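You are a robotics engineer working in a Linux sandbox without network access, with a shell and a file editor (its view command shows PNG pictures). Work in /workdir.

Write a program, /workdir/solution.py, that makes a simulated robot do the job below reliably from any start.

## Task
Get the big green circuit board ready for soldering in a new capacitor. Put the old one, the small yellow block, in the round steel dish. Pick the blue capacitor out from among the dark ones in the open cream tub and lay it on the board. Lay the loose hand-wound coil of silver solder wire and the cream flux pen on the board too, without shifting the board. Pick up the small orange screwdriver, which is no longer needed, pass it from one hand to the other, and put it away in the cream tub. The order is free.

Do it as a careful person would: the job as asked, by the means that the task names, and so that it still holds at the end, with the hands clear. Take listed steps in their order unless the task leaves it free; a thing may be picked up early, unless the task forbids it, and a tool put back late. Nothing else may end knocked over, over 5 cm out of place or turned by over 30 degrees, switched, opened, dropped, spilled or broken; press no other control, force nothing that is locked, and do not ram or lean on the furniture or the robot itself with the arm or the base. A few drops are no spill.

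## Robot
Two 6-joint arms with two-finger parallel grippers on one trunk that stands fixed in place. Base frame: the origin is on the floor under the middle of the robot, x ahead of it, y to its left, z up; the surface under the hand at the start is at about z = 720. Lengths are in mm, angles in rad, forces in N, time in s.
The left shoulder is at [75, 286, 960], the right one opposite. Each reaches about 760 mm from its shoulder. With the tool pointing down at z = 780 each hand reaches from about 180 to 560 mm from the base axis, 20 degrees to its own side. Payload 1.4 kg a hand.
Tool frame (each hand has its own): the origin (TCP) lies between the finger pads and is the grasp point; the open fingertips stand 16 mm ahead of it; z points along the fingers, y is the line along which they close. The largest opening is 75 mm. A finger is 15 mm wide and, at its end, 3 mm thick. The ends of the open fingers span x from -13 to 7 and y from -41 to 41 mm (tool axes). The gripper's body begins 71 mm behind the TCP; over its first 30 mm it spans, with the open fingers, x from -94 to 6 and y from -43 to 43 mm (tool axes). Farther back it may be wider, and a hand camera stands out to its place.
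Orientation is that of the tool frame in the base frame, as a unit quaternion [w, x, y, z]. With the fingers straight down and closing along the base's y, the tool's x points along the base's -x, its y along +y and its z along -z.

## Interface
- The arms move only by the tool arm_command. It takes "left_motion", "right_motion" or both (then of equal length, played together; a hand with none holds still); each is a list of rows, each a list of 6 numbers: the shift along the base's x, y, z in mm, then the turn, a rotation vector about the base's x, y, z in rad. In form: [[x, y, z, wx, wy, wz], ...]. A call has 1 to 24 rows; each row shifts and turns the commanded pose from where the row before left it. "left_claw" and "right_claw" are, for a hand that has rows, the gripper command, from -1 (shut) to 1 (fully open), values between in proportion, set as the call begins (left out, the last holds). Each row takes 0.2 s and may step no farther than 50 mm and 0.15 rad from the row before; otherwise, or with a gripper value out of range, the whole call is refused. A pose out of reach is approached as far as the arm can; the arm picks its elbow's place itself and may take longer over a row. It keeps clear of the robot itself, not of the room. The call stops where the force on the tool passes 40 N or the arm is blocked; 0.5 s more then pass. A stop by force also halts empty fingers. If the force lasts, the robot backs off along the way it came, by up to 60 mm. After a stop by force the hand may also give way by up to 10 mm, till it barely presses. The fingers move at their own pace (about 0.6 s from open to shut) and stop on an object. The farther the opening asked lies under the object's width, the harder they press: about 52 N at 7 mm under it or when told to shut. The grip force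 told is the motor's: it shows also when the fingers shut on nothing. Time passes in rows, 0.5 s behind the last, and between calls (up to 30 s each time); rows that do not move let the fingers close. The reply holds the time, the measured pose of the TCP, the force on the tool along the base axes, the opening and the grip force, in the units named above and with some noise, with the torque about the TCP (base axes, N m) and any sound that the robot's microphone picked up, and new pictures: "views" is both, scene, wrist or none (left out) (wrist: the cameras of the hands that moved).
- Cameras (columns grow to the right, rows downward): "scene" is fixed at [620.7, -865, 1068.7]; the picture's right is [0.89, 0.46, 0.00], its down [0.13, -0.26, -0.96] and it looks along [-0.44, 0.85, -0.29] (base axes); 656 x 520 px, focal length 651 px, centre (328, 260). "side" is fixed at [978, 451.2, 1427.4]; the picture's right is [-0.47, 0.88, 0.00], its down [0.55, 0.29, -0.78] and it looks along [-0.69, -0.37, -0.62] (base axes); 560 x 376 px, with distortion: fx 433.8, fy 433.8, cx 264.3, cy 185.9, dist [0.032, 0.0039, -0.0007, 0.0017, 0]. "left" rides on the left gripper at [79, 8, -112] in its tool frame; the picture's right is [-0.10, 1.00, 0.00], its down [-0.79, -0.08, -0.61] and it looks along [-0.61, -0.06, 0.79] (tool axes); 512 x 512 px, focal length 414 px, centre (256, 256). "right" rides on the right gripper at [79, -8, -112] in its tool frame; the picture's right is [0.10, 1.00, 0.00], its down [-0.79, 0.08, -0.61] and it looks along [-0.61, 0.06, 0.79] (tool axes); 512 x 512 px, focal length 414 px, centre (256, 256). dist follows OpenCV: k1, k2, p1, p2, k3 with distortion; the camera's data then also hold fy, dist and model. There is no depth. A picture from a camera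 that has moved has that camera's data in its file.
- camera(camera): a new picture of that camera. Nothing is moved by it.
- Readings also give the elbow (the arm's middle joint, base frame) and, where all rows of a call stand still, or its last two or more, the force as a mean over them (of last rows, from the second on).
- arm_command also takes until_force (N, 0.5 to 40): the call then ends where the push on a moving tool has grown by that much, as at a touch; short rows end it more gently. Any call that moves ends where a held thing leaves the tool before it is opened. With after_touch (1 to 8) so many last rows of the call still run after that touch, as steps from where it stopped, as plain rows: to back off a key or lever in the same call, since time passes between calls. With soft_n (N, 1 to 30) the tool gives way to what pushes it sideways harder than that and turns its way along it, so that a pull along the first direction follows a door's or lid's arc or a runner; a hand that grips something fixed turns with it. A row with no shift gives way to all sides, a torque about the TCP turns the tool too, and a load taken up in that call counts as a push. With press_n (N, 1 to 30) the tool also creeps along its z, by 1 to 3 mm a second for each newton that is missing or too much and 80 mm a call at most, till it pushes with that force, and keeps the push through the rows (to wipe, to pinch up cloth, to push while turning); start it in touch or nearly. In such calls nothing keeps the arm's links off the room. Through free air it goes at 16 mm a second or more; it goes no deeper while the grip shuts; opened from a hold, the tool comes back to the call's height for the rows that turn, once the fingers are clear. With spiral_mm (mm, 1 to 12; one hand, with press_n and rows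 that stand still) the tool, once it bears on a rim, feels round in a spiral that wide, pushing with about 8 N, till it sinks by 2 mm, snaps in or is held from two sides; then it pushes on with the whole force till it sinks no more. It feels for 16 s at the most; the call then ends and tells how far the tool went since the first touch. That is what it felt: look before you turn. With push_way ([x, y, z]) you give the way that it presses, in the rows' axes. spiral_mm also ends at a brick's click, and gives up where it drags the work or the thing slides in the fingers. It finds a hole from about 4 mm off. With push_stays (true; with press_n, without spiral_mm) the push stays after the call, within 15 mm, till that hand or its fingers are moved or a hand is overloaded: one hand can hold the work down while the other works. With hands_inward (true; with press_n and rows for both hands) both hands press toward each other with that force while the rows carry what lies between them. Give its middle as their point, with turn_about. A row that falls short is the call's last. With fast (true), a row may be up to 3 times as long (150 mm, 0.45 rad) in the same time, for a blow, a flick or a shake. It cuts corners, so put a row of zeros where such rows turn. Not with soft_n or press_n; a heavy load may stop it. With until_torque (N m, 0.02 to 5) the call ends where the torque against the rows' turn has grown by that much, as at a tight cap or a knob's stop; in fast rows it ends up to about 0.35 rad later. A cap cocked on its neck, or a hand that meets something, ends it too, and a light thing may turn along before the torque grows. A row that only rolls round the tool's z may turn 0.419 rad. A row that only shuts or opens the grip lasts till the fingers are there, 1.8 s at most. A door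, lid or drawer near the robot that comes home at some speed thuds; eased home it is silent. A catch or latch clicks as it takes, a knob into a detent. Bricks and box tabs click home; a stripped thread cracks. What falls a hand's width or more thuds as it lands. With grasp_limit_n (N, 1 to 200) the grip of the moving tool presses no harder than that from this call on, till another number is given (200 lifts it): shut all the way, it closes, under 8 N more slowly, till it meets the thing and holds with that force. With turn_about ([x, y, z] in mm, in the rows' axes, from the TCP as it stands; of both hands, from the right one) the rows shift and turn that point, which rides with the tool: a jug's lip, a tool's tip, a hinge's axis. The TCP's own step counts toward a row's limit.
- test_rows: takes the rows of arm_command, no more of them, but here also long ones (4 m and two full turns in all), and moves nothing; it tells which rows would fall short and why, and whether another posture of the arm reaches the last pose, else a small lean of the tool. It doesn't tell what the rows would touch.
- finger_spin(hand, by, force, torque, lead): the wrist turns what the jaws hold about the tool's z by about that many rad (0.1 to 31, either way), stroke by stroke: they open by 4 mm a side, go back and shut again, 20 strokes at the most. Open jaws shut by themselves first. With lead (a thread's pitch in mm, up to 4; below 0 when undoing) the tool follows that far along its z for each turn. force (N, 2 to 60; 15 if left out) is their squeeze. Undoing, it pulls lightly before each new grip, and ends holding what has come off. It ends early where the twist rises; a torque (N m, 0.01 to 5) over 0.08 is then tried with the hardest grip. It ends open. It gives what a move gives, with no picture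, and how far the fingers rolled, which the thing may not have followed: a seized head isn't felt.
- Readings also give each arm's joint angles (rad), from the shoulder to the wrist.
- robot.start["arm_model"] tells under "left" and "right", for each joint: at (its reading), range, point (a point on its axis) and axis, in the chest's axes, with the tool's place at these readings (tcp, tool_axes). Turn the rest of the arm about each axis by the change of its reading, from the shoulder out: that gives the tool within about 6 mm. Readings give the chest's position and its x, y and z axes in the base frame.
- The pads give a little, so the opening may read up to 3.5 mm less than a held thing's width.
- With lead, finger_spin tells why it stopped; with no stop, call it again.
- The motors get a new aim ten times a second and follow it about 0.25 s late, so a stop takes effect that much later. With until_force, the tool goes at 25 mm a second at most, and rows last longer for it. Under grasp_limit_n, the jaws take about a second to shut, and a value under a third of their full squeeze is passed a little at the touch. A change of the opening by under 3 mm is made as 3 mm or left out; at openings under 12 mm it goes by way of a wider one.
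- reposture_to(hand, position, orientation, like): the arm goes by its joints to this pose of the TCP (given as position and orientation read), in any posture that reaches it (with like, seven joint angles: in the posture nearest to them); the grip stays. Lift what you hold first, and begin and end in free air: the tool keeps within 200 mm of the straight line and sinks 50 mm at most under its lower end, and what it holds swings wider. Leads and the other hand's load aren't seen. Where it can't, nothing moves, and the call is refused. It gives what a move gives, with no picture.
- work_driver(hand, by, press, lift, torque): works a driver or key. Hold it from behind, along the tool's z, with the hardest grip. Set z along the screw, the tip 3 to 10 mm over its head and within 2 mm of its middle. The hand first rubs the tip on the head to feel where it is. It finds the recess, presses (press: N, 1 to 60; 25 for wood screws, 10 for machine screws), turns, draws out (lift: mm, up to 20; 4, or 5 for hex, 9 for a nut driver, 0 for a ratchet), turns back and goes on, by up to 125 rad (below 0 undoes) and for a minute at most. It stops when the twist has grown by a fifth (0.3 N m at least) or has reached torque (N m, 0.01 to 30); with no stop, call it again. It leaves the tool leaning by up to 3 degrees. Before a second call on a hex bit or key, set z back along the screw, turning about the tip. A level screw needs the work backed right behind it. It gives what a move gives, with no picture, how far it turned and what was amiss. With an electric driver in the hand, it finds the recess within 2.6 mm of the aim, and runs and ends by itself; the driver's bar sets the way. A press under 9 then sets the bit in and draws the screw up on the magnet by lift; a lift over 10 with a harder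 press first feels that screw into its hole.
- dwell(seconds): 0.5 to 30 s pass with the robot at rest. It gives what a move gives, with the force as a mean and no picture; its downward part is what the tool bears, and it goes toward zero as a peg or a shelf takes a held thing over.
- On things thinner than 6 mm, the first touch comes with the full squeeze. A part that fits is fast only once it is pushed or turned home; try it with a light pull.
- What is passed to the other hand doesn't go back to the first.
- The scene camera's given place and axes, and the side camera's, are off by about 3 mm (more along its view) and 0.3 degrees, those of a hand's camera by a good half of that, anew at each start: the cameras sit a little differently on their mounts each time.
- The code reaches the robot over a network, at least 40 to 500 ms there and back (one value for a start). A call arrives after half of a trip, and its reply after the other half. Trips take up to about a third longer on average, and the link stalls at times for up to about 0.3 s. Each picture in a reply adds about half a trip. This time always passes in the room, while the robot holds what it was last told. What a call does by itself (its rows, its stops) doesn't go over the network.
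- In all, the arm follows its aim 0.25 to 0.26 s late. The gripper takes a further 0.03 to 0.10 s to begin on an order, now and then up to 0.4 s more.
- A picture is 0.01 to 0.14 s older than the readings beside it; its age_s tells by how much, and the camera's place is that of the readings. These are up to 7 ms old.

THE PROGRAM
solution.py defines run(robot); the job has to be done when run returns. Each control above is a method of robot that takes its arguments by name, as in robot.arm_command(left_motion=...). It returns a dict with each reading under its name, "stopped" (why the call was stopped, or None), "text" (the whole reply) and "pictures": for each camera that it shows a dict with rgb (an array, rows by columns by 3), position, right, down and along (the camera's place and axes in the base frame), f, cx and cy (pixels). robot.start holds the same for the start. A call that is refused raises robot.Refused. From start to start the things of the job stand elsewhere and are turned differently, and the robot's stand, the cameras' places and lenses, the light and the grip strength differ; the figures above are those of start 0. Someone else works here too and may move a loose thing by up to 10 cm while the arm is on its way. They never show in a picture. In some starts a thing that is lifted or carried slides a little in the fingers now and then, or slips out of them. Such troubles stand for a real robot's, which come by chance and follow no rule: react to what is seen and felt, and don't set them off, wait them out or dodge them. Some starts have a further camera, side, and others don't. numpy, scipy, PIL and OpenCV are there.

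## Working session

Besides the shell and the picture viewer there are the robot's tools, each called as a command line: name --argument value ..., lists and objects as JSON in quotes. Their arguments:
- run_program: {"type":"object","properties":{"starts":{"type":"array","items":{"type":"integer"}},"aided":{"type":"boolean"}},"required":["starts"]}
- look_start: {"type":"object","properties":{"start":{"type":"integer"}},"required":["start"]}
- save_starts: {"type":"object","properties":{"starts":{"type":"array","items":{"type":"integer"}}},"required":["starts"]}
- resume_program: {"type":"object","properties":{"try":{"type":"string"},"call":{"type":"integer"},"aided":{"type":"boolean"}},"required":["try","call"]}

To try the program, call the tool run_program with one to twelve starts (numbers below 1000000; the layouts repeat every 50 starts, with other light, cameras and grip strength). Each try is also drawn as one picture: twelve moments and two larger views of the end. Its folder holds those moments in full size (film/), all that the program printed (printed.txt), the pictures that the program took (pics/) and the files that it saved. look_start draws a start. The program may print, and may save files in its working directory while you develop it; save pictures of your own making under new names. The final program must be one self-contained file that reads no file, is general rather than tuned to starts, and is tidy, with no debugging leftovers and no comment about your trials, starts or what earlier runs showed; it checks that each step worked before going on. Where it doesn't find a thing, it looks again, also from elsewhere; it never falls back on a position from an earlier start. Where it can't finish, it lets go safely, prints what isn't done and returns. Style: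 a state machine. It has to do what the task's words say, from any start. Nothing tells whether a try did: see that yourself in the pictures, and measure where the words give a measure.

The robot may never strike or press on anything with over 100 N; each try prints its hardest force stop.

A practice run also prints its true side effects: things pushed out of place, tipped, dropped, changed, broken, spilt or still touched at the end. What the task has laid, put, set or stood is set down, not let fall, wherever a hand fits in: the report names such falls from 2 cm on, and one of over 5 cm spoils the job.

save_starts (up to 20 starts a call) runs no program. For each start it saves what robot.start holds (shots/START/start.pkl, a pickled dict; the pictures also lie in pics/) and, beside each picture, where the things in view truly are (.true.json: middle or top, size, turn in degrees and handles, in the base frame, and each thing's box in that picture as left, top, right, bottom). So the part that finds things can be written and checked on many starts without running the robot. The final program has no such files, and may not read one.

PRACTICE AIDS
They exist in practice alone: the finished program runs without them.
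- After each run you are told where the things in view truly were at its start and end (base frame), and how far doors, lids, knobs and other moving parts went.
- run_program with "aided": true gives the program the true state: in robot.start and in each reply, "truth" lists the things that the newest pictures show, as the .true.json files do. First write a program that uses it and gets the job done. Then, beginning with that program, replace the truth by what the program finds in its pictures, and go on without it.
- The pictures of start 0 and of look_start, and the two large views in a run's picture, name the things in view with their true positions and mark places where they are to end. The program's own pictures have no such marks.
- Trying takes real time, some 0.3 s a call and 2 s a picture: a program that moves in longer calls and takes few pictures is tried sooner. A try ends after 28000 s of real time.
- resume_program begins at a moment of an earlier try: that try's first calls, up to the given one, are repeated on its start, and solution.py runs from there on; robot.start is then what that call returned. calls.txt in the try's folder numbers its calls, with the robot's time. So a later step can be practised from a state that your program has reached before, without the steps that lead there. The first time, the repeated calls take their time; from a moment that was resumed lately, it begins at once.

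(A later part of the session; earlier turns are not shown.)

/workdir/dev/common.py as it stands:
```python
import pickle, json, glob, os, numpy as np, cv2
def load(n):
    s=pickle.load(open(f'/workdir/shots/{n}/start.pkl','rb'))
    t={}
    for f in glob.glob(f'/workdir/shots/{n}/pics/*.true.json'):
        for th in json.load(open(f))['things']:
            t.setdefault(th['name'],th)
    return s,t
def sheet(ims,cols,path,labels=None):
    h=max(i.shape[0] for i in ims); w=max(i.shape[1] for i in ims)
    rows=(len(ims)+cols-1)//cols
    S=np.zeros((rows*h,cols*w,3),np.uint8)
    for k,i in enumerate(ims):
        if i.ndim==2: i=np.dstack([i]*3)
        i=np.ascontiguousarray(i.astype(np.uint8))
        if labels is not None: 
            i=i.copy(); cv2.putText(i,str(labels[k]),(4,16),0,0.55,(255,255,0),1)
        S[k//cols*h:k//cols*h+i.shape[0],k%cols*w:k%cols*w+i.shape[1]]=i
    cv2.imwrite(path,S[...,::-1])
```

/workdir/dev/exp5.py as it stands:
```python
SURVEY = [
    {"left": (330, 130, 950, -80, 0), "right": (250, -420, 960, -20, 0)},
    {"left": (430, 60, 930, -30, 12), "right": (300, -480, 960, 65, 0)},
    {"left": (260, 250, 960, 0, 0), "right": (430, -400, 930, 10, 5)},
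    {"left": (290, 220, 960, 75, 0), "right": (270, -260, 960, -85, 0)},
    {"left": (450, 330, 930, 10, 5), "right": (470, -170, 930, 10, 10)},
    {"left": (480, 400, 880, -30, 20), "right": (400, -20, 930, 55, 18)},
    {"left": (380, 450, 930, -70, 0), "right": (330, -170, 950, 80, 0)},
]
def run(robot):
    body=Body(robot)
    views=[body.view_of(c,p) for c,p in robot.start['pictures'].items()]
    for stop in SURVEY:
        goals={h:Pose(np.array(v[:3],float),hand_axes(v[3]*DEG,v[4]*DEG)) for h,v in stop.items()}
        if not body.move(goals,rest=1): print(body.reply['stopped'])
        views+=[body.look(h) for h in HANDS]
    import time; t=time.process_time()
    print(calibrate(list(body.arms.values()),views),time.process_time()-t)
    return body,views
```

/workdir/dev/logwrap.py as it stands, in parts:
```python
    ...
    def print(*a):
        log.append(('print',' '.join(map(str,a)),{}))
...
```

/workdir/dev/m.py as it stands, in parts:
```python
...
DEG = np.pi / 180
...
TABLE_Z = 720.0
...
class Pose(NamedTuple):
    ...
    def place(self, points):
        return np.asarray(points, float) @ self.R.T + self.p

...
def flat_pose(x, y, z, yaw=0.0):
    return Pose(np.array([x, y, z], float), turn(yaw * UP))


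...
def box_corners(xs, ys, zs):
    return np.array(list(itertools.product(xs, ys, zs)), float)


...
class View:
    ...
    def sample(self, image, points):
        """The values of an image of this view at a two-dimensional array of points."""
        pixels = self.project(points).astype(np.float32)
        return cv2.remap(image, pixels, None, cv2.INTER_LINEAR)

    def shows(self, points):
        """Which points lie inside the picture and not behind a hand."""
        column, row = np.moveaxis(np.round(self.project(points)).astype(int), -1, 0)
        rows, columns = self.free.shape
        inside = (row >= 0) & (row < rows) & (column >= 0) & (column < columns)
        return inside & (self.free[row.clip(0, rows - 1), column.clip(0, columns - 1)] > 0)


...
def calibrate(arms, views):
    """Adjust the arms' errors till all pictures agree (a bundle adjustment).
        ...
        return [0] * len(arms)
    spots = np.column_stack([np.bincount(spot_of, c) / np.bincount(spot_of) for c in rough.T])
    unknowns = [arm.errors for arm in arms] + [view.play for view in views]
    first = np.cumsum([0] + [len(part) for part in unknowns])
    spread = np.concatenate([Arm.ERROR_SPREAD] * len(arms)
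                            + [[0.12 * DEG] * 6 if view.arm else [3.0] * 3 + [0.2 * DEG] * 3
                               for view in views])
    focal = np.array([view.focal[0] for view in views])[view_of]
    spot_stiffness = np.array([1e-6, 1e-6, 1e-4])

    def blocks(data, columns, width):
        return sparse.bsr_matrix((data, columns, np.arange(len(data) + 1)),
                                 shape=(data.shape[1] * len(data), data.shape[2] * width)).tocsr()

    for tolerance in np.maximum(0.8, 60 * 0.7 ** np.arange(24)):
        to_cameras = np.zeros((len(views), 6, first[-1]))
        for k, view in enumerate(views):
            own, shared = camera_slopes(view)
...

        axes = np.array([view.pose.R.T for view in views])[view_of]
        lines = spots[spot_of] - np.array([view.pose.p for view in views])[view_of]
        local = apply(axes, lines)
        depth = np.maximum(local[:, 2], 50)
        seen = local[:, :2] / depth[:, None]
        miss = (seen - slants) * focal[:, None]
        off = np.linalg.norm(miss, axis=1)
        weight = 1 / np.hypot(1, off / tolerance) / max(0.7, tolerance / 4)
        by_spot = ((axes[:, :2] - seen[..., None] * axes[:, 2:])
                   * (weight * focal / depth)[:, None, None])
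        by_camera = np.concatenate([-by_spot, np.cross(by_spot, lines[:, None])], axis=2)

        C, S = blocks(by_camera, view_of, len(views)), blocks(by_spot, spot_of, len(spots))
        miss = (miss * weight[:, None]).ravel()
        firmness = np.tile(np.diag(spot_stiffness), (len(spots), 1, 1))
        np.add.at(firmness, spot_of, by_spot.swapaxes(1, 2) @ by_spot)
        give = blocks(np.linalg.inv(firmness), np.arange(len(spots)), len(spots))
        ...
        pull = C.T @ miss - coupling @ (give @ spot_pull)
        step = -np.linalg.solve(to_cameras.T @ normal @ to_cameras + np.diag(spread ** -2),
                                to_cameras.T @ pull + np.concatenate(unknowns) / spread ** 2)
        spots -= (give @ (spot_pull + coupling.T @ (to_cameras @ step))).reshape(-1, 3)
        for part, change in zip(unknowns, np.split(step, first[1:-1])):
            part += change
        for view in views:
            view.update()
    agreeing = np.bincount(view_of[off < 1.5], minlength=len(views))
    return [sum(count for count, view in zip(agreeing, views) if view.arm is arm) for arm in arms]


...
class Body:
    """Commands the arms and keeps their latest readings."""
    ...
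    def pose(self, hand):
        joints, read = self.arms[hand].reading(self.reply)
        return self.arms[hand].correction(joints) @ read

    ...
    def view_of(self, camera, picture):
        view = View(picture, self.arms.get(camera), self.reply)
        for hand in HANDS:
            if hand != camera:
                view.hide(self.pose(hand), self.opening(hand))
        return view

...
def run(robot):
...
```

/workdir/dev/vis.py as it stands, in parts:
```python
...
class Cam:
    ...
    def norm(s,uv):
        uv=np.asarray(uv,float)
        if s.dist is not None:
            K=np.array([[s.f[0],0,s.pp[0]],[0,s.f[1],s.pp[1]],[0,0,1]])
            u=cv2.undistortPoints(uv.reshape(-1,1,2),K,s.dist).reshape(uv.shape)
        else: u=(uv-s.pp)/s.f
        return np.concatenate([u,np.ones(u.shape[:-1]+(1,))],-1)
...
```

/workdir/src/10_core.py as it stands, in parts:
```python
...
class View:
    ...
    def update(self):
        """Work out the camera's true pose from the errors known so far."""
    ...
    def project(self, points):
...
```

run_program --starts '[0,1,2,4,5,8,11,13,14,19]'

```text
start 0: the program ran to its end; ended at 23 s after 21 calls; force stops 0; side effects: none; picture: runs/007_start0/film.png
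truly, at the start (base frame, mm): yellow film capacitor middle [381.0, -271.0, 727.0], turned -3.0 degrees; steel dish middle [497.0, -177.0, 745.0], turned 11.0 degrees; blue film capacitor middle [305.0, -71.0, 752.0], turned -138.0 degrees; green circuit board middle [289.0, 226.0, 731.0], turned 172.0 degrees; hand coil of solder middle [489.0, 421.0, 728.0], turned 95.0 degrees; flux pen middle [205.0, -319.0, 728.0], turned 99.0 degrees; orange screwdriver middle [342.0, -389.0, 726.0], turned 18.0 degrees; open parts tub middle [275.0, -102.0, 755.0], turned -178.0 degrees; brown four microfarad capacitor middle [313.0, -151.0, 755.0], turned -106.0 degrees; black one microfarad capacitor middle [263.0, -152.0, 752.0], turned -96.0 degrees; brown five microfarad capacitor middle [304.0, -149.0, 734.0], turned -98.0 degrees; black two microfarad capacitor middle [259.0, -155.0, 733.0], turned -93.0 degrees; black point-three microfarad capacitor middle [306.0, -102.0, 732.0], turned -176.0 degrees; black eight microfarad capacitor middle [299.0, -61.0, 733.0], turned -178.0 degrees; black wire offcut middle [473.0, -214.0, 726.0]; black one-point-five microfarad capacitor middle [236.0, -84.0, 730.0], turned -88.0 degrees
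truly, at the end (base frame, mm): yellow film capacitor middle [381.0, -271.0, 727.0], turned -3.0 degrees; steel dish middle [497.0, -177.0, 745.0], turned 11.0 degrees; blue film capacitor middle [305.0, -71.0, 752.0], turned -138.0 degrees; green circuit board middle [289.0, 226.0, 731.0], turned 172.0 degrees; hand coil of solder middle [489.0, 421.0, 728.0], turned 95.0 degrees; flux pen middle [205.0, -319.0, 728.0], turned 99.0 degrees; orange screwdriver middle [342.0, -389.0, 726.0], turned 18.0 degrees; open parts tub middle [275.0, -102.0, 755.0], turned -178.0 degrees; brown four microfarad capacitor middle [313.0, -151.0, 755.0], turned -106.0 degrees; black one microfarad capacitor middle [263.0, -152.0, 752.0], turned -96.0 degrees; brown five microfarad capacitor middle [304.0, -149.0, 734.0], turned -98.0 degrees; black point-three microfarad capacitor middle [306.0, -102.0, 732.0], turned -176.0 degrees; black two microfarad capacitor middle [259.0, -155.0, 733.0], turned -93.0 degrees; black eight microfarad capacitor middle [299.0, -61.0, 733.0], turned -178.0 degrees; black one-point-five microfarad capacitor middle [236.0, -84.0, 730.0], turned -88.0 degrees; forty-seven ohm resistor middle [500.0, 543.0, 725.0], turned -82.0 degrees
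truly, parts that move: long-nose pliers handle turns from 0 (shut) to 32 (open) degrees: -0 at the start, -0 to -0 on the way, -0 at the end; wire strippers handle turns from 0 (shut) to 32 (open) degrees: -0 at the start, -0 to -0 on the way, -0 at the end
['[np.int64(1222), np.int64(655)] 6.977141049']

start 1: the program ran to its end; ended at 24 s after 21 calls; force stops 0; side effects: none; picture: runs/007_start1/film.png
truly, at the start (base frame, mm): yellow film capacitor middle [443.0, -256.0, 727.0], turned 160.0 degrees; steel dish middle [545.0, -259.0, 744.0], turned -91.0 degrees; blue film capacitor middle [274.0, -62.0, 752.0], turned -58.0 degrees; green circuit board middle [344.0, 243.0, 731.0], turned 9.0 degrees; hand coil of solder middle [551.0, 355.0, 728.0], turned 84.0 degrees; flux pen middle [418.0, -329.0, 728.0], turned 32.0 degrees; orange screwdriver middle [345.0, -400.0, 726.0], turned 6.0 degrees; open parts tub middle [299.0, -97.0, 755.0], turned -98.0 degrees; black one microfarad capacitor middle [346.0, -118.0, 752.0], turned -16.0 degrees; black one-point-five microfarad capacitor middle [274.0, -132.0, 730.0], turned -8.0 degrees; black two microfarad capacitor middle [349.0, -122.0, 733.0], turned -13.0 degrees; brown four microfarad capacitor middle [353.0, -68.0, 755.0], turned -26.0 degrees; brown five microfarad capacitor middle [350.0, -77.0, 734.0], turned -18.0 degrees; black eight microfarad capacitor middle [262.0, -66.0, 733.0], turned -98.0 degrees; black point-three microfarad capacitor middle [304.0, -67.0, 732.0], turned -96.0 degrees; black wire offcut middle [523.0, -264.0, 726.0]
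truly, at the end (base frame, mm): yellow film capacitor middle [443.0, -256.0, 727.0], turned 160.0 degrees; steel dish middle [545.0, -259.0, 744.0], turned -91.0 degrees; blue film capacitor middle [274.0, -62.0, 752.0], turned -58.0 degrees; green circuit board middle [344.0, 243.0, 731.0], turned 9.0 degrees; hand coil of solder middle [551.0, 355.0, 728.0], turned 84.0 degrees; flux pen middle [418.0, -329.0, 728.0], turned 32.0 degrees; orange screwdriver middle [345.0, -400.0, 726.0], turned 6.0 degrees; open parts tub middle [299.0, -97.0, 755.0], turned -98.0 degrees; black one microfarad capacitor middle [346.0, -118.0, 752.0], turned -16.0 degrees; brown four microfarad capacitor middle [353.0, -68.0, 755.0], turned -26.0 degrees; black two microfarad capacitor middle [349.0, -122.0, 733.0], turned -13.0 degrees; black one-point-five microfarad capacitor middle [274.0, -132.0, 730.0], turned -8.0 degrees; brown five microfarad capacitor middle [350.0, -77.0, 734.0], turned -18.0 degrees; black point-three microfarad capacitor middle [304.0, -67.0, 732.0], turned -96.0 degrees; black eight microfarad capacitor middle [262.0, -66.0, 733.0], turned -98.0 degrees; forty-seven ohm resistor middle [550.0, 493.0, 725.0], turned -82.0 degrees
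truly, parts that move: long-nose pliers handle turns from 0 (shut) to 32 (open) degrees: -0 at the start, -0 to -0 on the way, -0 at the end; wire strippers handle turns from 0 (shut) to 32 (open) degrees: -0 at the start, -0 to -0 on the way, -0 at the end
['[np.int64(1585), np.int64(545)] 6.826442087']

start 2: the program ran to its end; ended at 23 s after 21 calls; force stops 0; side effects: none; picture: runs/007_start2/film.png
truly, at the start (base frame, mm): yellow film capacitor middle [497.0, -376.0, 727.0], turned -133.0 degrees; steel dish middle [610.0, -224.0, 744.0], turned 108.0 degrees; blue film capacitor middle [427.0, -99.0, 752.0], turned -155.0 degrees; green circuit board middle [419.0, 241.0, 731.0], turned 180.0 degrees; hand coil of solder middle [593.0, 296.0, 728.0], turned -107.0 degrees; flux pen middle [336.0, -308.0, 728.0], turned 82.0 degrees; orange screwdriver middle [467.0, -509.0, 726.0], turned -140.0 degrees; open parts tub middle [389.0, -120.0, 755.0], turned 165.0 degrees; black one-point-five microfarad capacitor middle [357.0, -91.0, 730.0], turned -105.0 degrees; black eight microfarad capacitor middle [424.0, -87.0, 733.0], turned 165.0 degrees; black one microfarad capacitor middle [363.0, -164.0, 752.0], turned -113.0 degrees; black two microfarad capacitor middle [358.0, -166.0, 733.0], turned -110.0 degrees; black point-three microfarad capacitor middle [418.0, -129.0, 732.0], turned 167.0 degrees; brown four microfarad capacitor middle [411.0, -178.0, 755.0], turned -123.0 degrees; brown five microfarad capacitor middle [403.0, -173.0, 734.0], turned -115.0 degrees; red test probe middle [580.0, -26.0, 731.0], turned -74.0 degrees
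truly, at the end (base frame, mm): yellow film capacitor middle [497.0, -376.0, 727.0], turned -133.0 degrees; steel dish middle [610.0, -224.0, 744.0], turned 108.0 degrees; blue film capacitor middle [427.0, -99.0, 752.0], turned -155.0 degrees; green circuit board middle [419.0, 241.0, 731.0], turned 180.0 degrees; hand coil of solder middle [593.0, 296.0, 728.0], turned -107.0 degrees; flux pen middle [336.0, -308.0, 728.0], turned 82.0 degrees; orange screwdriver middle [467.0, -509.0, 726.0], turned -140.0 degrees; open parts tub middle [389.0, -120.0, 755.0], turned 165.0 degrees; black one microfarad capacitor middle [363.0, -164.0, 752.0], turned -113.0 degrees; brown four microfarad capacitor middle [411.0, -178.0, 755.0], turned -123.0 degrees; black two microfarad capacitor middle [358.0, -166.0, 733.0], turned -110.0 degrees; brown five microfarad capacitor middle [403.0, -173.0, 734.0], turned -115.0 degrees; black one-point-five microfarad capacitor middle [357.0, -91.0, 730.0], turned -105.0 degrees; black point-three microfarad capacitor middle [418.0, -129.0, 732.0], turned 167.0 degrees; black eight microfarad capacitor middle [424.0, -87.0, 733.0], turned 165.0 degrees; forty-seven ohm resistor middle [600.0, 493.0, 725.0], turned -82.0 degrees
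truly, parts that move: long-nose pliers handle turns from 0 (shut) to 32 (open) degrees: -0 at the start, -0 to -0 on the way, -0 at the end
['[np.int64(1177), np.int64(402)] 6.360191409']

start 4: the program ran to its end; ended at 23 s after 21 calls; force stops 0; side effects: none; picture: runs/007_start4/film.png
truly, at the start (base frame, mm): yellow film capacitor middle [414.0, -221.0, 727.0], turned -94.0 degrees; steel dish middle [563.0, -214.0, 744.0], turned 155.0 degrees; blue film capacitor middle [356.0, -28.0, 752.0], turned 159.0 degrees; green circuit board middle [364.0, 359.0, 731.0], turned 167.0 degrees; hand coil of solder middle [541.0, 304.0, 728.0], turned -90.0 degrees; flux pen middle [381.0, -348.0, 728.0], turned 64.0 degrees; orange screwdriver middle [263.0, -329.0, 726.0], turned 49.0 degrees; open parts tub middle [315.0, -15.0, 755.0], turned 119.0 degrees; brown four microfarad capacitor middle [289.0, -71.0, 755.0], turned -169.0 degrees; black one microfarad capacitor middle [265.0, -27.0, 752.0], turned -159.0 degrees; black one-point-five microfarad capacitor middle [313.0, 28.0, 730.0], turned -151.0 degrees; brown five microfarad capacitor middle [287.0, -62.0, 734.0], turned -161.0 degrees; black two microfarad capacitor middle [261.0, -25.0, 733.0], turned -156.0 degrees; black point-three microfarad capacitor middle [329.0, -42.0, 732.0], turned 121.0 degrees; black eight microfarad capacitor middle [363.0, -18.0, 733.0], turned 119.0 degrees; black wire offcut middle [523.0, -214.0, 726.0]
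truly, at the end (base frame, mm): yellow film capacitor middle [414.0, -221.0, 727.0], turned -94.0 degrees; steel dish middle [563.0, -214.0, 744.0], turned 155.0 degrees; blue film capacitor middle [356.0, -28.0, 752.0], turned 159.0 degrees; green circuit board middle [364.0, 359.0, 731.0], turned 167.0 degrees; hand coil of solder middle [541.0, 304.0, 728.0], turned -90.0 degrees; flux pen middle [381.0, -348.0, 728.0], turned 64.0 degrees; orange screwdriver middle [263.0, -329.0, 726.0], turned 49.0 degrees; open parts tub middle [315.0, -15.0, 755.0], turned 119.0 degrees; brown four microfarad capacitor middle [289.0, -71.0, 755.0], turned -169.0 degrees; brown five microfarad capacitor middle [287.0, -62.0, 734.0], turned -161.0 degrees; black point-three microfarad capacitor middle [329.0, -42.0, 732.0], turned 121.0 degrees; black one microfarad capacitor middle [265.0, -27.0, 752.0], turned -159.0 degrees; black eight microfarad capacitor middle [363.0, -18.0, 733.0], turned 119.0 degrees; black two microfarad capacitor middle [261.0, -25.0, 733.0], turned -156.0 degrees; forty-seven ohm resistor middle [550.0, 543.0, 725.0], turned -82.0 degrees; black wire offcut middle [523.0, -214.0, 726.0]
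truly, parts that move: long-nose pliers handle turns from 0 (shut) to 32 (open) degrees: -0 at the start, -0 to -0 on the way, -0 at the end
['[np.int64(1160), np.int64(278)] 6.6425538280000005']

start 5: the program ran to its end; ended at 25 s after 21 calls; force stops 0; side effects: none; picture: runs/007_start5/film.png
truly, at the start (base frame, mm): yellow film capacitor middle [429.0, -272.0, 727.0], turned 70.0 degrees; steel dish middle [528.0, -146.0, 747.0], turned 85.0 degrees; blue film capacitor middle [319.0, -85.0, 752.0], turned -143.0 degrees; green circuit board middle [286.0, 228.0, 731.0], turned 0.0 degrees; hand coil of solder middle [484.0, 394.0, 728.0], turned -122.0 degrees; flux pen middle [331.0, -263.0, 728.0], turned -37.0 degrees; orange screwdriver middle [339.0, -430.0, 726.0], turned 51.0 degrees; open parts tub middle [286.0, -113.0, 755.0], turned 176.0 degrees; black eight microfarad capacitor middle [314.0, -74.0, 733.0], turned 177.0 degrees; black one-point-five microfarad capacitor middle [249.0, -91.0, 730.0], turned -93.0 degrees; black point-three microfarad capacitor middle [317.0, -116.0, 732.0], turned 179.0 degrees; black one microfarad capacitor middle [269.0, -161.0, 752.0], turned -101.0 degrees; brown four microfarad capacitor middle [319.0, -165.0, 755.0], turned -111.0 degrees; red test probe middle [480.0, 24.0, 731.0], turned -74.0 degrees; black two microfarad capacitor middle [265.0, -164.0, 733.0], turned -98.0 degrees; brown five microfarad capacitor middle [310.0, -162.0, 734.0], turned -103.0 degrees
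truly, at the end (base frame, mm): yellow film capacitor middle [429.0, -272.0, 727.0], turned 70.0 degrees; steel dish middle [528.0, -146.0, 747.0], turned 85.0 degrees; blue film capacitor middle [319.0, -85.0, 752.0], turned -143.0 degrees; green circuit board middle [286.0, 228.0, 731.0], turned 0.0 degrees; hand coil of solder middle [484.0, 394.0, 728.0], turned -122.0 degrees; flux pen middle [331.0, -263.0, 728.0], turned -37.0 degrees; orange screwdriver middle [339.0, -430.0, 726.0], turned 51.0 degrees; open parts tub middle [286.0, -113.0, 755.0], turned 176.0 degrees; brown four microfarad capacitor middle [319.0, -165.0, 755.0], turned -111.0 degrees; black one microfarad capacitor middle [269.0, -161.0, 752.0], turned -101.0 degrees; brown five microfarad capacitor middle [310.0, -162.0, 734.0], turned -103.0 degrees; black point-three microfarad capacitor middle [317.0, -116.0, 732.0], turned 179.0 degrees; black two microfarad capacitor middle [265.0, -164.0, 733.0], turned -98.0 degrees; black eight microfarad capacitor middle [314.0, -74.0, 733.0], turned 177.0 degrees; black one-point-five microfarad capacitor middle [249.0, -91.0, 730.0], turned -93.0 degrees; forty-seven ohm resistor middle [500.0, 543.0, 725.0], turned -82.0 degrees
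truly, parts that move: long-nose pliers handle turns from 0 (shut) to 32 (open) degrees: -0 at the start, -0 to -0 on the way, -0 at the end; solder pump button slides from 0 (shut) to 3 (open) mm: -0 at the start, -0 to -0 on the way, -0 at the end; wire strippers handle turns from 0 (shut) to 32 (open) degrees: -0 at the start, -0 to -0 on the way, -0 at the end
['[np.int64(1120), np.int64(626)] 8.694033118']

start 8: the program ran to its end; ended at 27 s after 21 calls; force stops 0; side effects: none; picture: runs/007_start8/film.png
truly, at the start (base frame, mm): yellow film capacitor middle [425.0, -160.0, 727.0], turned 83.0 degrees; steel dish middle [509.0, -136.0, 744.0], turned -23.0 degrees; blue film capacitor middle [266.0, -22.0, 752.0], turned -71.0 degrees; green circuit board middle [302.0, 402.0, 731.0], turned -6.0 degrees; hand coil of solder middle [488.0, 383.0, 728.0], turned -54.0 degrees; flux pen middle [239.0, -225.0, 728.0], turned -155.0 degrees; orange screwdriver middle [275.0, -311.0, 726.0], turned -175.0 degrees; open parts tub middle [283.0, -62.0, 755.0], turned -111.0 degrees; black eight microfarad capacitor middle [254.0, -24.0, 733.0], turned -111.0 degrees; brown four microfarad capacitor middle [343.0, -46.0, 755.0], turned -39.0 degrees; black point-three microfarad capacitor middle [295.0, -34.0, 732.0], turned -109.0 degrees; red test probe middle [480.0, 74.0, 731.0], turned -74.0 degrees; brown five microfarad capacitor middle [337.0, -54.0, 734.0], turned -31.0 degrees; ring magnifier middle [516.0, 222.0, 732.0], turned -90.0 degrees; black one microfarad capacitor middle [324.0, -93.0, 752.0], turned -29.0 degrees; black one-point-five microfarad capacitor middle [251.0, -91.0, 730.0], turned -21.0 degrees
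truly, at the end (base frame, mm): yellow film capacitor middle [425.0, -160.0, 727.0], turned 83.0 degrees; steel dish middle [509.0, -136.0, 744.0], turned -23.0 degrees; blue film capacitor middle [266.0, -22.0, 752.0], turned -71.0 degrees; green circuit board middle [302.0, 402.0, 731.0], turned -6.0 degrees; hand coil of solder middle [488.0, 383.0, 728.0], turned -54.0 degrees; flux pen middle [239.0, -225.0, 728.0], turned -155.0 degrees; orange screwdriver middle [275.0, -311.0, 726.0], turned -175.0 degrees; open parts tub middle [283.0, -62.0, 755.0], turned -111.0 degrees; black one microfarad capacitor middle [324.0, -93.0, 752.0], turned -29.0 degrees; black two microfarad capacitor middle [326.0, -97.0, 733.0], turned -26.0 degrees; brown four microfarad capacitor middle [343.0, -46.0, 755.0], turned -39.0 degrees; brown five microfarad capacitor middle [337.0, -54.0, 734.0], turned -31.0 degrees; black one-point-five microfarad capacitor middle [251.0, -91.0, 730.0], turned -21.0 degrees; black point-three microfarad capacitor middle [295.0, -34.0, 732.0], turned -109.0 degrees; black wire offcut middle [473.0, -164.0, 726.0]; copper wire coil middle [596.0, 436.0, 775.0], turned -72.0 degrees
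truly, parts that move: long-nose pliers handle turns from 0 (shut) to 32 (open) degrees: -0 at the start, -0 to -0 on the way, -0 at the end; crocodile clip jaw turns from 0 (shut) to 24 (open) degrees: -0 at the start, -0 to -0 on the way, -0 at the end; wire strippers handle turns from 0 (shut) to 32 (open) degrees: -0 at the start, -0 to -0 on the way, -0 at the end
['[np.int64(1306), np.int64(265)] 6.387599226000001']

start 11: the program ran to its end; ended at 34 s after 21 calls; force stops 0; side effects: none; picture: runs/007_start11/film.png
truly, at the start (base frame, mm): yellow film capacitor middle [470.0, -221.0, 727.0], turned -143.0 degrees; steel dish middle [614.0, -104.0, 747.0], turned -77.0 degrees; blue film capacitor middle [435.0, -58.0, 752.0], turned 126.0 degrees; green circuit board middle [399.0, 329.0, 731.0], turned 18.0 degrees; hand coil of solder middle [574.0, 378.0, 728.0], turned 90.0 degrees; flux pen middle [352.0, -287.0, 728.0], turned -152.0 degrees; orange screwdriver middle [489.0, -378.0, 726.0], turned -69.0 degrees; open parts tub middle [407.0, -24.0, 755.0], turned 85.0 degrees; black one microfarad capacitor middle [359.0, -7.0, 752.0], turned 168.0 degrees; black two microfarad capacitor middle [356.0, -3.0, 733.0], turned 171.0 degrees; brown four microfarad capacitor middle [355.0, -56.0, 755.0], turned 158.0 degrees; black one-point-five microfarad capacitor middle [429.0, 13.0, 730.0], turned 176.0 degrees; brown five microfarad capacitor middle [358.0, -47.0, 734.0], turned 166.0 degrees; black point-three microfarad capacitor middle [404.0, -55.0, 732.0], turned 88.0 degrees; black eight microfarad capacitor middle [446.0, -52.0, 733.0], turned 86.0 degrees; red test probe middle [580.0, 74.0, 731.0],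 turned -74.0 degrees
truly, at the end (base frame, mm): yellow film capacitor middle [470.0, -221.0, 727.0], turned -143.0 degrees; steel dish middle [614.0, -104.0, 747.0], turned -77.0 degrees; blue film capacitor middle [435.0, -58.0, 752.0], turned 126.0 degrees; green circuit board middle [399.0, 329.0, 731.0], turned 18.0 degrees; hand coil of solder middle [574.0, 378.0, 728.0], turned 90.0 degrees; flux pen middle [352.0, -287.0, 728.0], turned -152.0 degrees; orange screwdriver middle [489.0, -378.0, 726.0], turned -69.0 degrees; open parts tub middle [407.0, -24.0, 755.0], turned 85.0 degrees; brown four microfarad capacitor middle [355.0, -56.0, 755.0], turned 158.0 degrees; brown five microfarad capacitor middle [358.0, -47.0, 734.0], turned 166.0 degrees; black point-three microfarad capacitor middle [404.0, -55.0, 732.0], turned 88.0 degrees; black one microfarad capacitor middle [359.0, -7.0, 752.0], turned 168.0 degrees; black eight microfarad capacitor middle [446.0, -52.0, 733.0], turned 86.0 degrees; black two microfarad capacitor middle [356.0, -3.0, 733.0], turned 171.0 degrees; black one-point-five microfarad capacitor middle [429.0, 13.0, 730.0], turned 176.0 degrees; black wire offcut middle [573.0, -164.0, 726.0]
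['[np.int64(1408), np.int64(249)] 7.267141697']

start 13: the program ran to its end; ended at 26 s after 21 calls; force stops 0; side effects: none; picture: runs/007_start13/film.png
truly, at the start (base frame, mm): yellow film capacitor middle [357.0, -259.0, 727.0], turned -141.0 degrees; steel dish middle [501.0, -238.0, 744.0], turned 64.0 degrees; blue film capacitor middle [307.0, -154.0, 752.0], turned 129.0 degrees; green circuit board middle [324.0, 355.0, 731.0], turned -175.0 degrees; hand coil of solder middle [482.0, 334.0, 728.0], turned -86.0 degrees; flux pen middle [248.0, -304.0, 728.0], turned -34.0 degrees; orange screwdriver middle [330.0, -420.0, 726.0], turned -122.0 degrees; open parts tub middle [278.0, -122.0, 755.0], turned 89.0 degrees; black eight microfarad capacitor middle [318.0, -148.0, 733.0], turned 89.0 degrees; brown four microfarad capacitor middle [227.0, -157.0, 755.0], turned 161.0 degrees; black point-three microfarad capacitor middle [277.0, -153.0, 732.0], turned 91.0 degrees; black one microfarad capacitor middle [229.0, -107.0, 752.0], turned 171.0 degrees; black one-point-five microfarad capacitor middle [298.0, -84.0, 730.0], turned 179.0 degrees; brown five microfarad capacitor middle [230.0, -148.0, 734.0], turned 169.0 degrees; black wire offcut middle [473.0, -214.0, 726.0]; black two microfarad capacitor middle [226.0, -104.0, 733.0], turned 174.0 degrees
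truly, at the end (base frame, mm): yellow film capacitor middle [357.0, -259.0, 727.0], turned -141.0 degrees; steel dish middle [501.0, -238.0, 744.0], turned 64.0 degrees; blue film capacitor middle [307.0, -154.0, 752.0], turned 129.0 degrees; green circuit board middle [324.0, 355.0, 731.0], turned -175.0 degrees; hand coil of solder middle [482.0, 334.0, 728.0], turned -86.0 degrees; flux pen middle [248.0, -304.0, 728.0], turned -34.0 degrees; orange screwdriver middle [330.0, -420.0, 726.0], turned -122.0 degrees; open parts tub middle [278.0, -122.0, 755.0], turned 89.0 degrees; black eight microfarad capacitor middle [318.0, -148.0, 733.0], turned 89.0 degrees; brown four microfarad capacitor middle [227.0, -157.0, 755.0], turned 161.0 degrees; black point-three microfarad capacitor middle [277.0, -153.0, 732.0], turned 91.0 degrees; black one microfarad capacitor middle [229.0, -107.0, 752.0], turned 171.0 degrees; black one-point-five microfarad capacitor middle [298.0, -84.0, 730.0], turned 179.0 degrees; brown five microfarad capacitor middle [230.0, -148.0, 734.0], turned 169.0 degrees; black two microfarad capacitor middle [226.0, -104.0, 733.0], turned 174.0 degrees; forty-seven ohm resistor middle [500.0, 543.0, 725.0], turned -82.0 degrees
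truly, parts that move: long-nose pliers handle turns from 0 (shut) to 32 (open) degrees: -0 at the start, -0 to -0 on the way, -0 at the end; solder pump button slides from 0 (shut) to 3 (open) mm: -0 at the start, -0 to -0 on the way, -0 at the end; wire strippers handle turns from 0 (shut) to 32 (open) degrees: -0 at the start, -0 to -0 on the way, -0 at the end
['[np.int64(1127), np.int64(418)] 6.64029007']

start 14: the program ran to its end; ended at 25 s after 21 calls; force stops 0; side effects: none; picture: runs/007_start14/film.png
truly, at the start (base frame, mm): yellow film capacitor middle [458.0, -226.0, 727.0], turned 25.0 degrees; steel dish middle [614.0, -204.0, 747.0], turned -77.0 degrees; blue film capacitor middle [427.0, -111.0, 752.0], turned 140.0 degrees; green circuit board middle [433.0, 234.0, 731.0], turned -3.0 degrees; hand coil of solder middle [577.0, 255.0, 728.0], turned 104.0 degrees; flux pen middle [318.0, -322.0, 728.0], turned -94.0 degrees; orange screwdriver middle [476.0, -417.0, 726.0], turned -16.0 degrees; open parts tub middle [392.0, -85.0, 755.0], turned 99.0 degrees; brown four microfarad capacitor middle [349.0, -129.0, 755.0], turned 172.0 degrees; brown five microfarad capacitor middle [350.0, -120.0, 734.0], turned 180.0 degrees; black one microfarad capacitor middle [341.0, -80.0, 752.0], turned -178.0 degrees; black point-three microfarad capacitor middle [396.0, -116.0, 732.0], turned 102.0 degrees; black two microfarad capacitor middle [337.0, -77.0, 733.0], turned -175.0 degrees; black one-point-five microfarad capacitor middle [405.0, -44.0, 730.0], turned -170.0 degrees; black eight microfarad capacitor middle [436.0, -103.0, 733.0], turned 100.0 degrees; black wire offcut middle [573.0, -264.0, 726.0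]
truly, at the end (base frame, mm): yellow film capacitor middle [458.0, -226.0, 727.0], turned 25.0 degrees; steel dish middle [614.0, -204.0, 747.0], turned -77.0 degrees; blue film capacitor middle [427.0, -111.0, 752.0], turned 140.0 degrees; green circuit board middle [433.0, 234.0, 731.0], turned -3.0 degrees; hand coil of solder middle [577.0, 255.0, 728.0], turned 104.0 degrees; flux pen middle [318.0, -322.0, 728.0], turned -94.0 degrees; orange screwdriver middle [476.0, -417.0, 726.0], turned -16.0 degrees; open parts tub middle [392.0, -85.0, 755.0], turned 99.0 degrees; brown four microfarad capacitor middle [349.0, -129.0, 755.0], turned 172.0 degrees; black one microfarad capacitor middle [341.0, -80.0, 752.0], turned -178.0 degrees; brown five microfarad capacitor middle [350.0, -120.0, 734.0], turned 180.0 degrees; black point-three microfarad capacitor middle [396.0, -116.0, 732.0], turned 102.0 degrees; black two microfarad capacitor middle [337.0, -77.0, 733.0], turned -175.0 degrees; black eight microfarad capacitor middle [436.0, -103.0, 733.0], turned 100.0 degrees; black one-point-five microfarad capacitor middle [405.0, -44.0, 730.0], turned -170.0 degrees; forty-seven ohm resistor middle [600.0, 493.0, 725.0], turned -82.0 degrees
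['[np.int64(1629), np.int64(535)] 8.155986712']

start 19: the program ran to its end; ended at 24 s after 21 calls; force stops 0; side effects: none; picture: runs/007_start19/film.png
truly, at the start (base frame, mm): yellow film capacitor middle [412.0, -291.0, 727.0], turned -101.0 degrees; steel dish middle [549.0, -186.0, 744.0], turned 117.0 degrees; blue film capacitor middle [390.0, -38.0, 752.0], turned -158.0 degrees; green circuit board middle [328.0, 285.0, 731.0], turned 179.0 degrees; hand coil of solder middle [533.0, 420.0, 728.0], turned 111.0 degrees; flux pen middle [285.0, -264.0, 728.0], turned -98.0 degrees; orange screwdriver middle [366.0, -427.0, 726.0], turned -98.0 degrees; open parts tub middle [351.0, -56.0, 755.0], turned 161.0 degrees; black one-point-five microfarad capacitor middle [321.0, -25.0, 730.0], turned -108.0 degrees; black one microfarad capacitor middle [322.0, -98.0, 752.0], turned -116.0 degrees; black eight microfarad capacitor middle [388.0, -26.0, 733.0], turned 162.0 degrees; black two microfarad capacitor middle [318.0, -100.0, 733.0], turned -113.0 degrees; black point-three microfarad capacitor middle [380.0, -67.0, 732.0], turned 164.0 degrees; brown four microfarad capacitor middle [369.0, -115.0, 755.0], turned -126.0 degrees; brown five microfarad capacitor middle [361.0, -110.0, 734.0], turned -118.0 degrees; red test probe middle [530.0, 24.0, 731.0], turned -74.0 degrees
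truly, at the end (base frame, mm): yellow film capacitor middle [412.0, -291.0, 727.0], turned -101.0 degrees; steel dish middle [549.0, -186.0, 744.0], turned 117.0 degrees; blue film capacitor middle [390.0, -38.0, 752.0], turned -158.0 degrees; green circuit board middle [328.0, 285.0, 731.0], turned 179.0 degrees; hand coil of solder middle [533.0, 420.0, 728.0], turned 111.0 degrees; flux pen middle [285.0, -264.0, 728.0], turned -98.0 degrees; orange screwdriver middle [366.0, -427.0, 726.0], turned -98.0 degrees; open parts tub middle [351.0, -56.0, 755.0], turned 161.0 degrees; brown four microfarad capacitor middle [369.0, -115.0, 755.0], turned -126.0 degrees; black one microfarad capacitor middle [322.0, -98.0, 752.0], turned -116.0 degrees; brown five microfarad capacitor middle [361.0, -110.0, 734.0], turned -118.0 degrees; black two microfarad capacitor middle [318.0, -100.0, 733.0], turned -113.0 degrees; black point-three microfarad capacitor middle [380.0, -67.0, 732.0], turned 164.0 degrees; black one-point-five microfarad capacitor middle [321.0, -25.0, 730.0], turned -108.0 degrees; black eight microfarad capacitor middle [388.0, -26.0, 733.0], turned 162.0 degrees; forty-seven ohm resistor middle [550.0, 543.0, 725.0], turned -82.0 degrees
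truly, parts that move: long-nose pliers handle turns from 0 (shut) to 32 (open) degrees: -0 at the start, -0 to -0 on the way, -0 at the end; wire strippers handle turns from 0 (shut) to 32 (open) degrees: -0 at the start, -0 to -0 on the way, -0 at the end
['[np.int64(1241), np.int64(469)] 8.293499363']
```

```bash
cd /workdir/dev; cat >> common.py <<'E'
np.set_printoptions(precision=1,suppress=True,linewidth=190)
def loadlog(run):
    L=pickle.load(open(f'/workdir/runs/{run}/log.pkl','rb'))
    for n,k,r in L:
        for p in r.get('pictures',{}).values():
            if p['rgb'].ndim<3: p['rgb']=cv2.imdecode(p['rgb'],1)
    return L
def surveyed(run,count=None):
    """calibrated views of a run (cached)"""
    import m
    L=loadlog(run); b=m.Body(type('R',(),{'start':L[0][2]})); path=f'/workdir/dev/cache/{run}.pkl'
    def views():
        V=[]
        for i,(n,k,r) in enumerate(L):
            if 'left_position' in r: b.reply=r
            for c,p in r.get('pictures',{}).items():
                V.append(b.view_of(c,p)); V[-1].name=c; V[-1].index=i; V[-1].truth={t['name']:t for t in r.get('truth',[])}
        return V
    if not os.path.exists(path):
        V=views()[:18]; m.calibrate(list(b.arms.values()),V)
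        pickle.dump(({h:a.errors for h,a in b.arms.items()},[v.play for v in V]),open(path,'wb'))
    E,P=pickle.load(open(path,'rb'))
    for h in E: b.arms[h].errors=E[h]
    V=views()
    for v,p in zip(V,P): v.play=p; v.update()
    return b,V[:count],load(int(run.split('start')[1])%50)[1]
def runs(pat): return sorted((os.path.basename(p) for p in glob.glob(f'/workdir/runs/{pat}')),key=lambda r:(r[:3],int(r.split('start')[1])))
E
mkdir -p cache; python3 -c "
from common import *
for r in runs('007*'): surveyed(r)
b,V,t=surveyed('007_start8'); ims=[]
for v in V:
    im=v.rgb.copy()
    for k,T in t.items():
        if 'microf' in k: continue
        u=v.project(T['centre']); cv2.drawMarker(im,tuple(int(a) for a in u),(255,0,255),0,10,2)
    ims.append(cv2.resize(im,(320,320),interpolation=cv2.INTER_AREA))
sheet(ims,6,'a.png',[v.name for v in V])
"
```

```text
(no output)
```

View /workdir/dev/a.png

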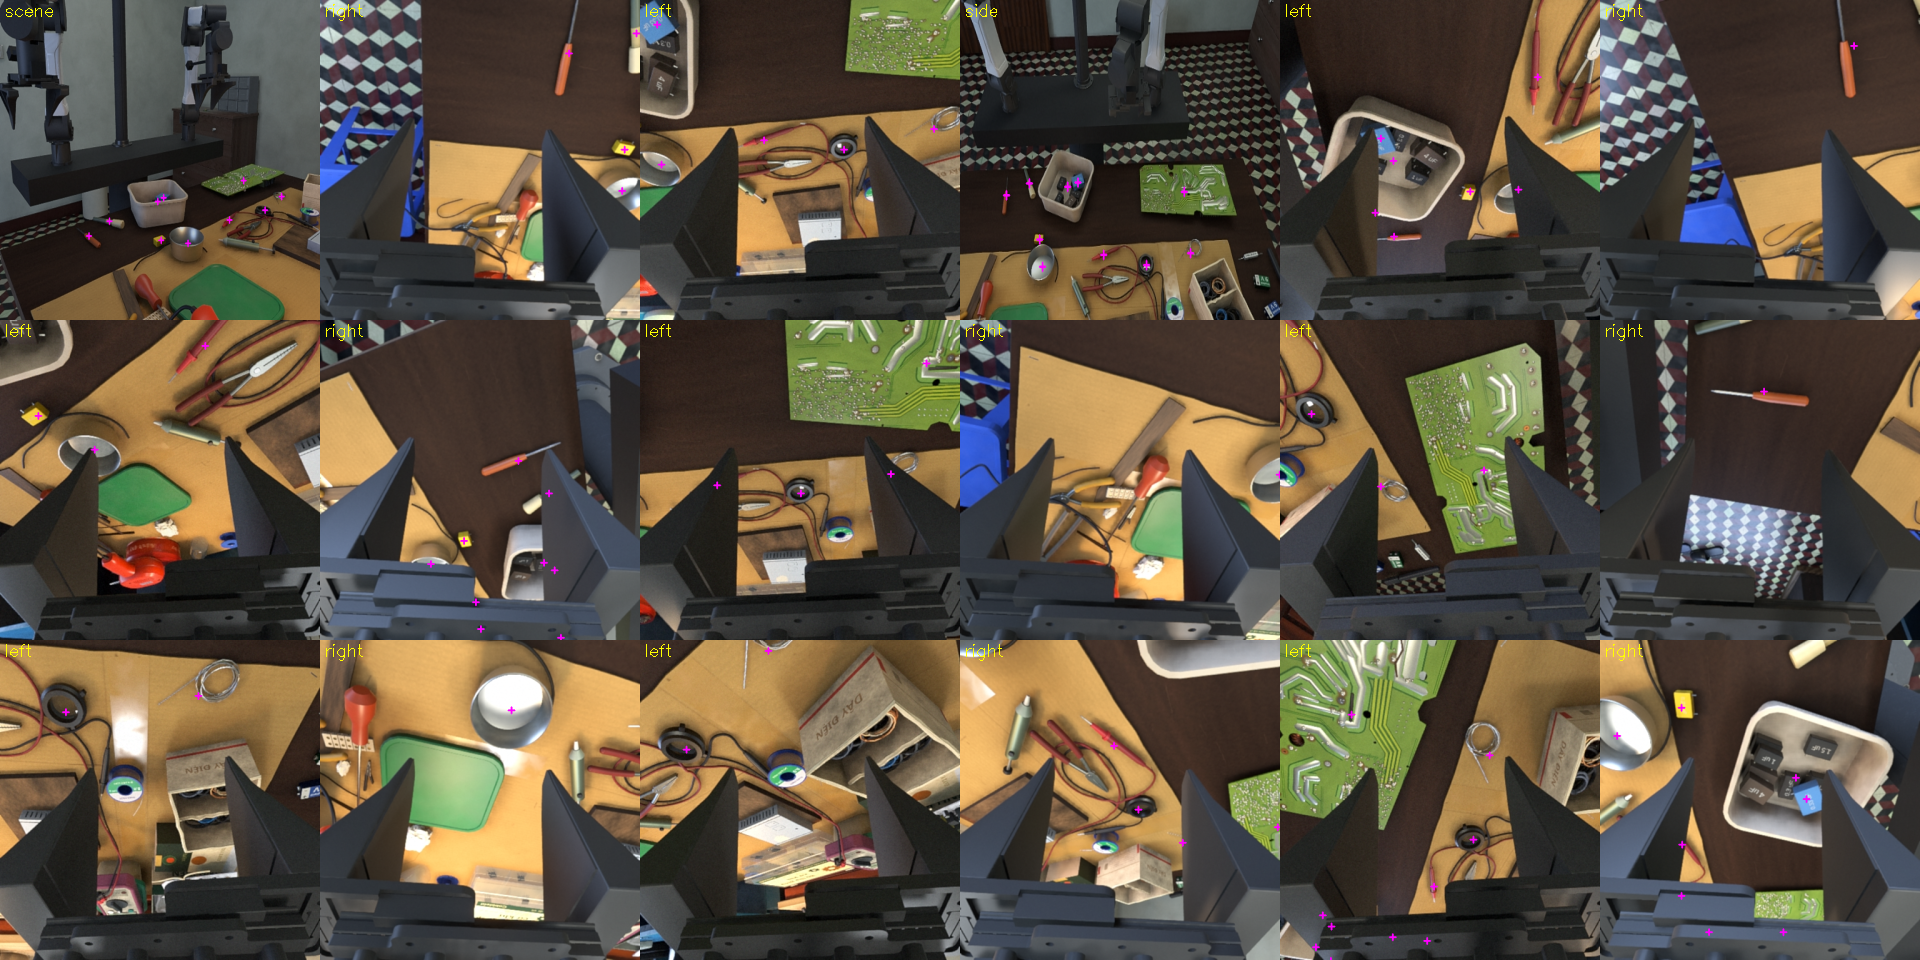

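```bash
cd /workdir/dev; python3 - <<'E'
s=open('../src/20_calib.py').read()
s=s.replace("    spot_stiffness = np.array([1e-6, 1e-6, 1e-4])\n","    spot_stiffness = np.array([1e-6, 1e-6, 1e-5])\n    on_bench = np.ones(len(spots), bool)\n")
s=s.replace("        weight = 1 / np.hypot(1, off / tolerance) / max(0.7, tolerance / 4)\n","        on_bench &= np.abs(spots[:, 2] - TABLE_Z) < 200\n        weight = on_bench[spot_of] / np.hypot(1, off / tolerance) / max(0.7, tolerance / 4)\n")
s=s.replace("view_of[off < 1.5]","view_of[(off < 1.5) & on_bench[spot_of]]")
open('../src/20_calib.py','w').write(s)
E
cat ../src/*.py exp5.py > m.py; cat > col.py <<'E'
from common import *; from m import *
import collections
def plays(V): return np.array([np.abs(v.play).max()/DEG*10 for v in V if v.name=='right'])
old={r:plays(surveyed(r)[1]) for r in runs('007*')}
os.system('rm cache/*')
D=collections.defaultdict(list)
for r in runs('007*'):
    b,V,t=surveyed(r); print(r,old[r],plays(V))
    for v in V:
        hsv=cv2.cvtColor(cv2.GaussianBlur(v.rgb,(0,0),0.8).astype(np.float32)/255,cv2.COLOR_RGB2HSV)
        def add(key,name,pts):
            T=t[name]; P=flat_pose(*T['centre'],T['yaw']*DEG).place(pts)
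            if v.shows(P).all() and v.arm and np.linalg.norm(v.pose.p-P[0])<420: D[key].append(np.median(v.sample(hsv,P[None])[0],0))
        add('yellow','yellow film capacitor',box_corners((-5,5),(-3,3),(7,)))
        add('blue','blue film capacitor',box_corners((-12,12),(-10,10),(9,)))
        add('orange','orange screwdriver',box_corners((-50,-30,-10),(0,),(0,)))
        add('pencap','flux pen',box_corners((-45,-38,-30),(0,),(2,)))
        add('collar','flux pen',box_corners((-8,-5),(0,),(0,)))
        add('pengrey','flux pen',box_corners((20,30,45),(0,),(-1,)))
        add('table','flux pen',box_corners((0,20,),(-25,25),(-8,)))
        add('rim','open parts tub',np.r_[box_corners((-85,85),(0,),(34,)),box_corners((0,),(-85,85),(34,))])
        add('board','green circuit board',box_corners((-40,-20,0,20,40),(-40,-20,0,20,40),(14,)))
        add('mat','hand coil of solder',box_corners((-27,-21),(-3,3),(-4,)))
np.set_printoptions(precision=2)
for k,v in D.items():
    v=np.array(v); v[:,0]=(v[:,0]+90)%360-90; print(k,len(v),'H',np.percentile(v[:,0],[0,10,50,90,100]).round(0),'S',np.percentile(v[:,1],[0,10,50,90,100]),'V',np.percentile(v[:,2],[0,10,50,90,100]))
E
python3 col.py
```

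```text
007_start0 [0.5 0.7 0.7 1.1 0.5 0.6 1.1 1.1] [0.5 0.7 0.7 1.  0.5 0.6 1.1 1.1]
007_start1 [0.6 0.9 0.8 0.3 1.  0.4 0.9 1.3] [0.7 0.8 0.8 0.3 1.  0.3 0.8 1.4]
007_start2 [6.2 6.7 0.8 1.5 1.2 0.9 1.  1.1] [0.3 0.4 0.9 0.9 0.5 0.2 0.9 0.9]
007_start4 [0.3 0.5 0.5 0.4 0.3 0.7 1.1 0.4] [0.2 0.5 0.5 0.4 0.3 0.7 1.1 0.4]
007_start5 [1.  0.7 1.1 0.3 0.5 1.2 1.2 0.7] [0.9 0.6 1.1 0.3 0.5 1.2 1.2 0.7]
007_start8 [3.  2.7 0.7 0.3 0.  0.5 1.2 0.9] [0.7 0.9 1.1 1.1 0.  0.6 1.1 0.7]
007_start11 [0.9 1.5 0.4 0.4 0.5 0.4 1.1 0.7] [0.3 0.9 0.6 0.4 0.4 0.4 1.1 0.8]
007_start13 [0.4 1.  0.4 0.4 0.8 0.7 1.  1.5] [0.3 1.  0.4 0.4 0.8 0.7 0.9 1.5]
007_start14 [0.3 1.2 0.8 0.7 0.2 0.8 1.3 0.6] [0.3 1.2 0.7 0.6 0.3 0.7 1.2 0.7]
007_start19 [0.9 0.6 0.3 0.9 0.5 0.5 0.8 1.3] [0.8 0.6 0.2 0.9 0.5 0.5 0.8 1.3]
yellow 22 H [45. 46. 51. 59. 61.] S [0.41 0.49 0.61 0.7  0.73] V [0.77 0.83 0.93 1.   1.  ]
blue 23 H [168. 210. 212. 212. 214.] S [0.16 0.5  0.54 0.56 0.57] V [0.58 0.64 0.74 0.86 0.93]
orange 25 H [16. 18. 19. 20. 20.] S [0.52 0.59 0.64 0.71 0.74] V [0.45 0.54 0.76 0.88 0.92]
pencap 18 H [39. 42. 48. 57. 60.] S [0.06 0.11 0.22 0.32 0.33] V [0.74 0.85 0.99 1.   1.  ]
board 14 H [76. 77. 82. 86. 89.] S [0.27 0.38 0.48 0.55 0.62] V [0.49 0.52 0.58 0.67 0.71]
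collar 19 H [36. 38. 43. 48. 55.] S [0.24 0.29 0.35 0.46 0.46] V [0.54 0.63 0.85 0.98 1.  ]
pengrey 20 H [ 36.  44.  61. 113. 191.] S [0.09 0.11 0.15 0.21 0.27] V [0.28 0.31 0.52 0.62 0.67]
table 15 H [13. 14. 17. 19. 20.] S [0.26 0.28 0.35 0.39 0.41] V [0.14 0.21 0.24 0.28 0.31]
mat 24 H [33. 33. 35. 36. 38.] S [0.52 0.53 0.55 0.57 0.59] V [0.39 0.45 0.6  0.73 0.86]
rim 5 H [24. 27. 31. 35. 37.] S [0.13 0.14 0.19 0.2  0.2 ] V [0.61 0.61 0.64 0.83 0.95]
```

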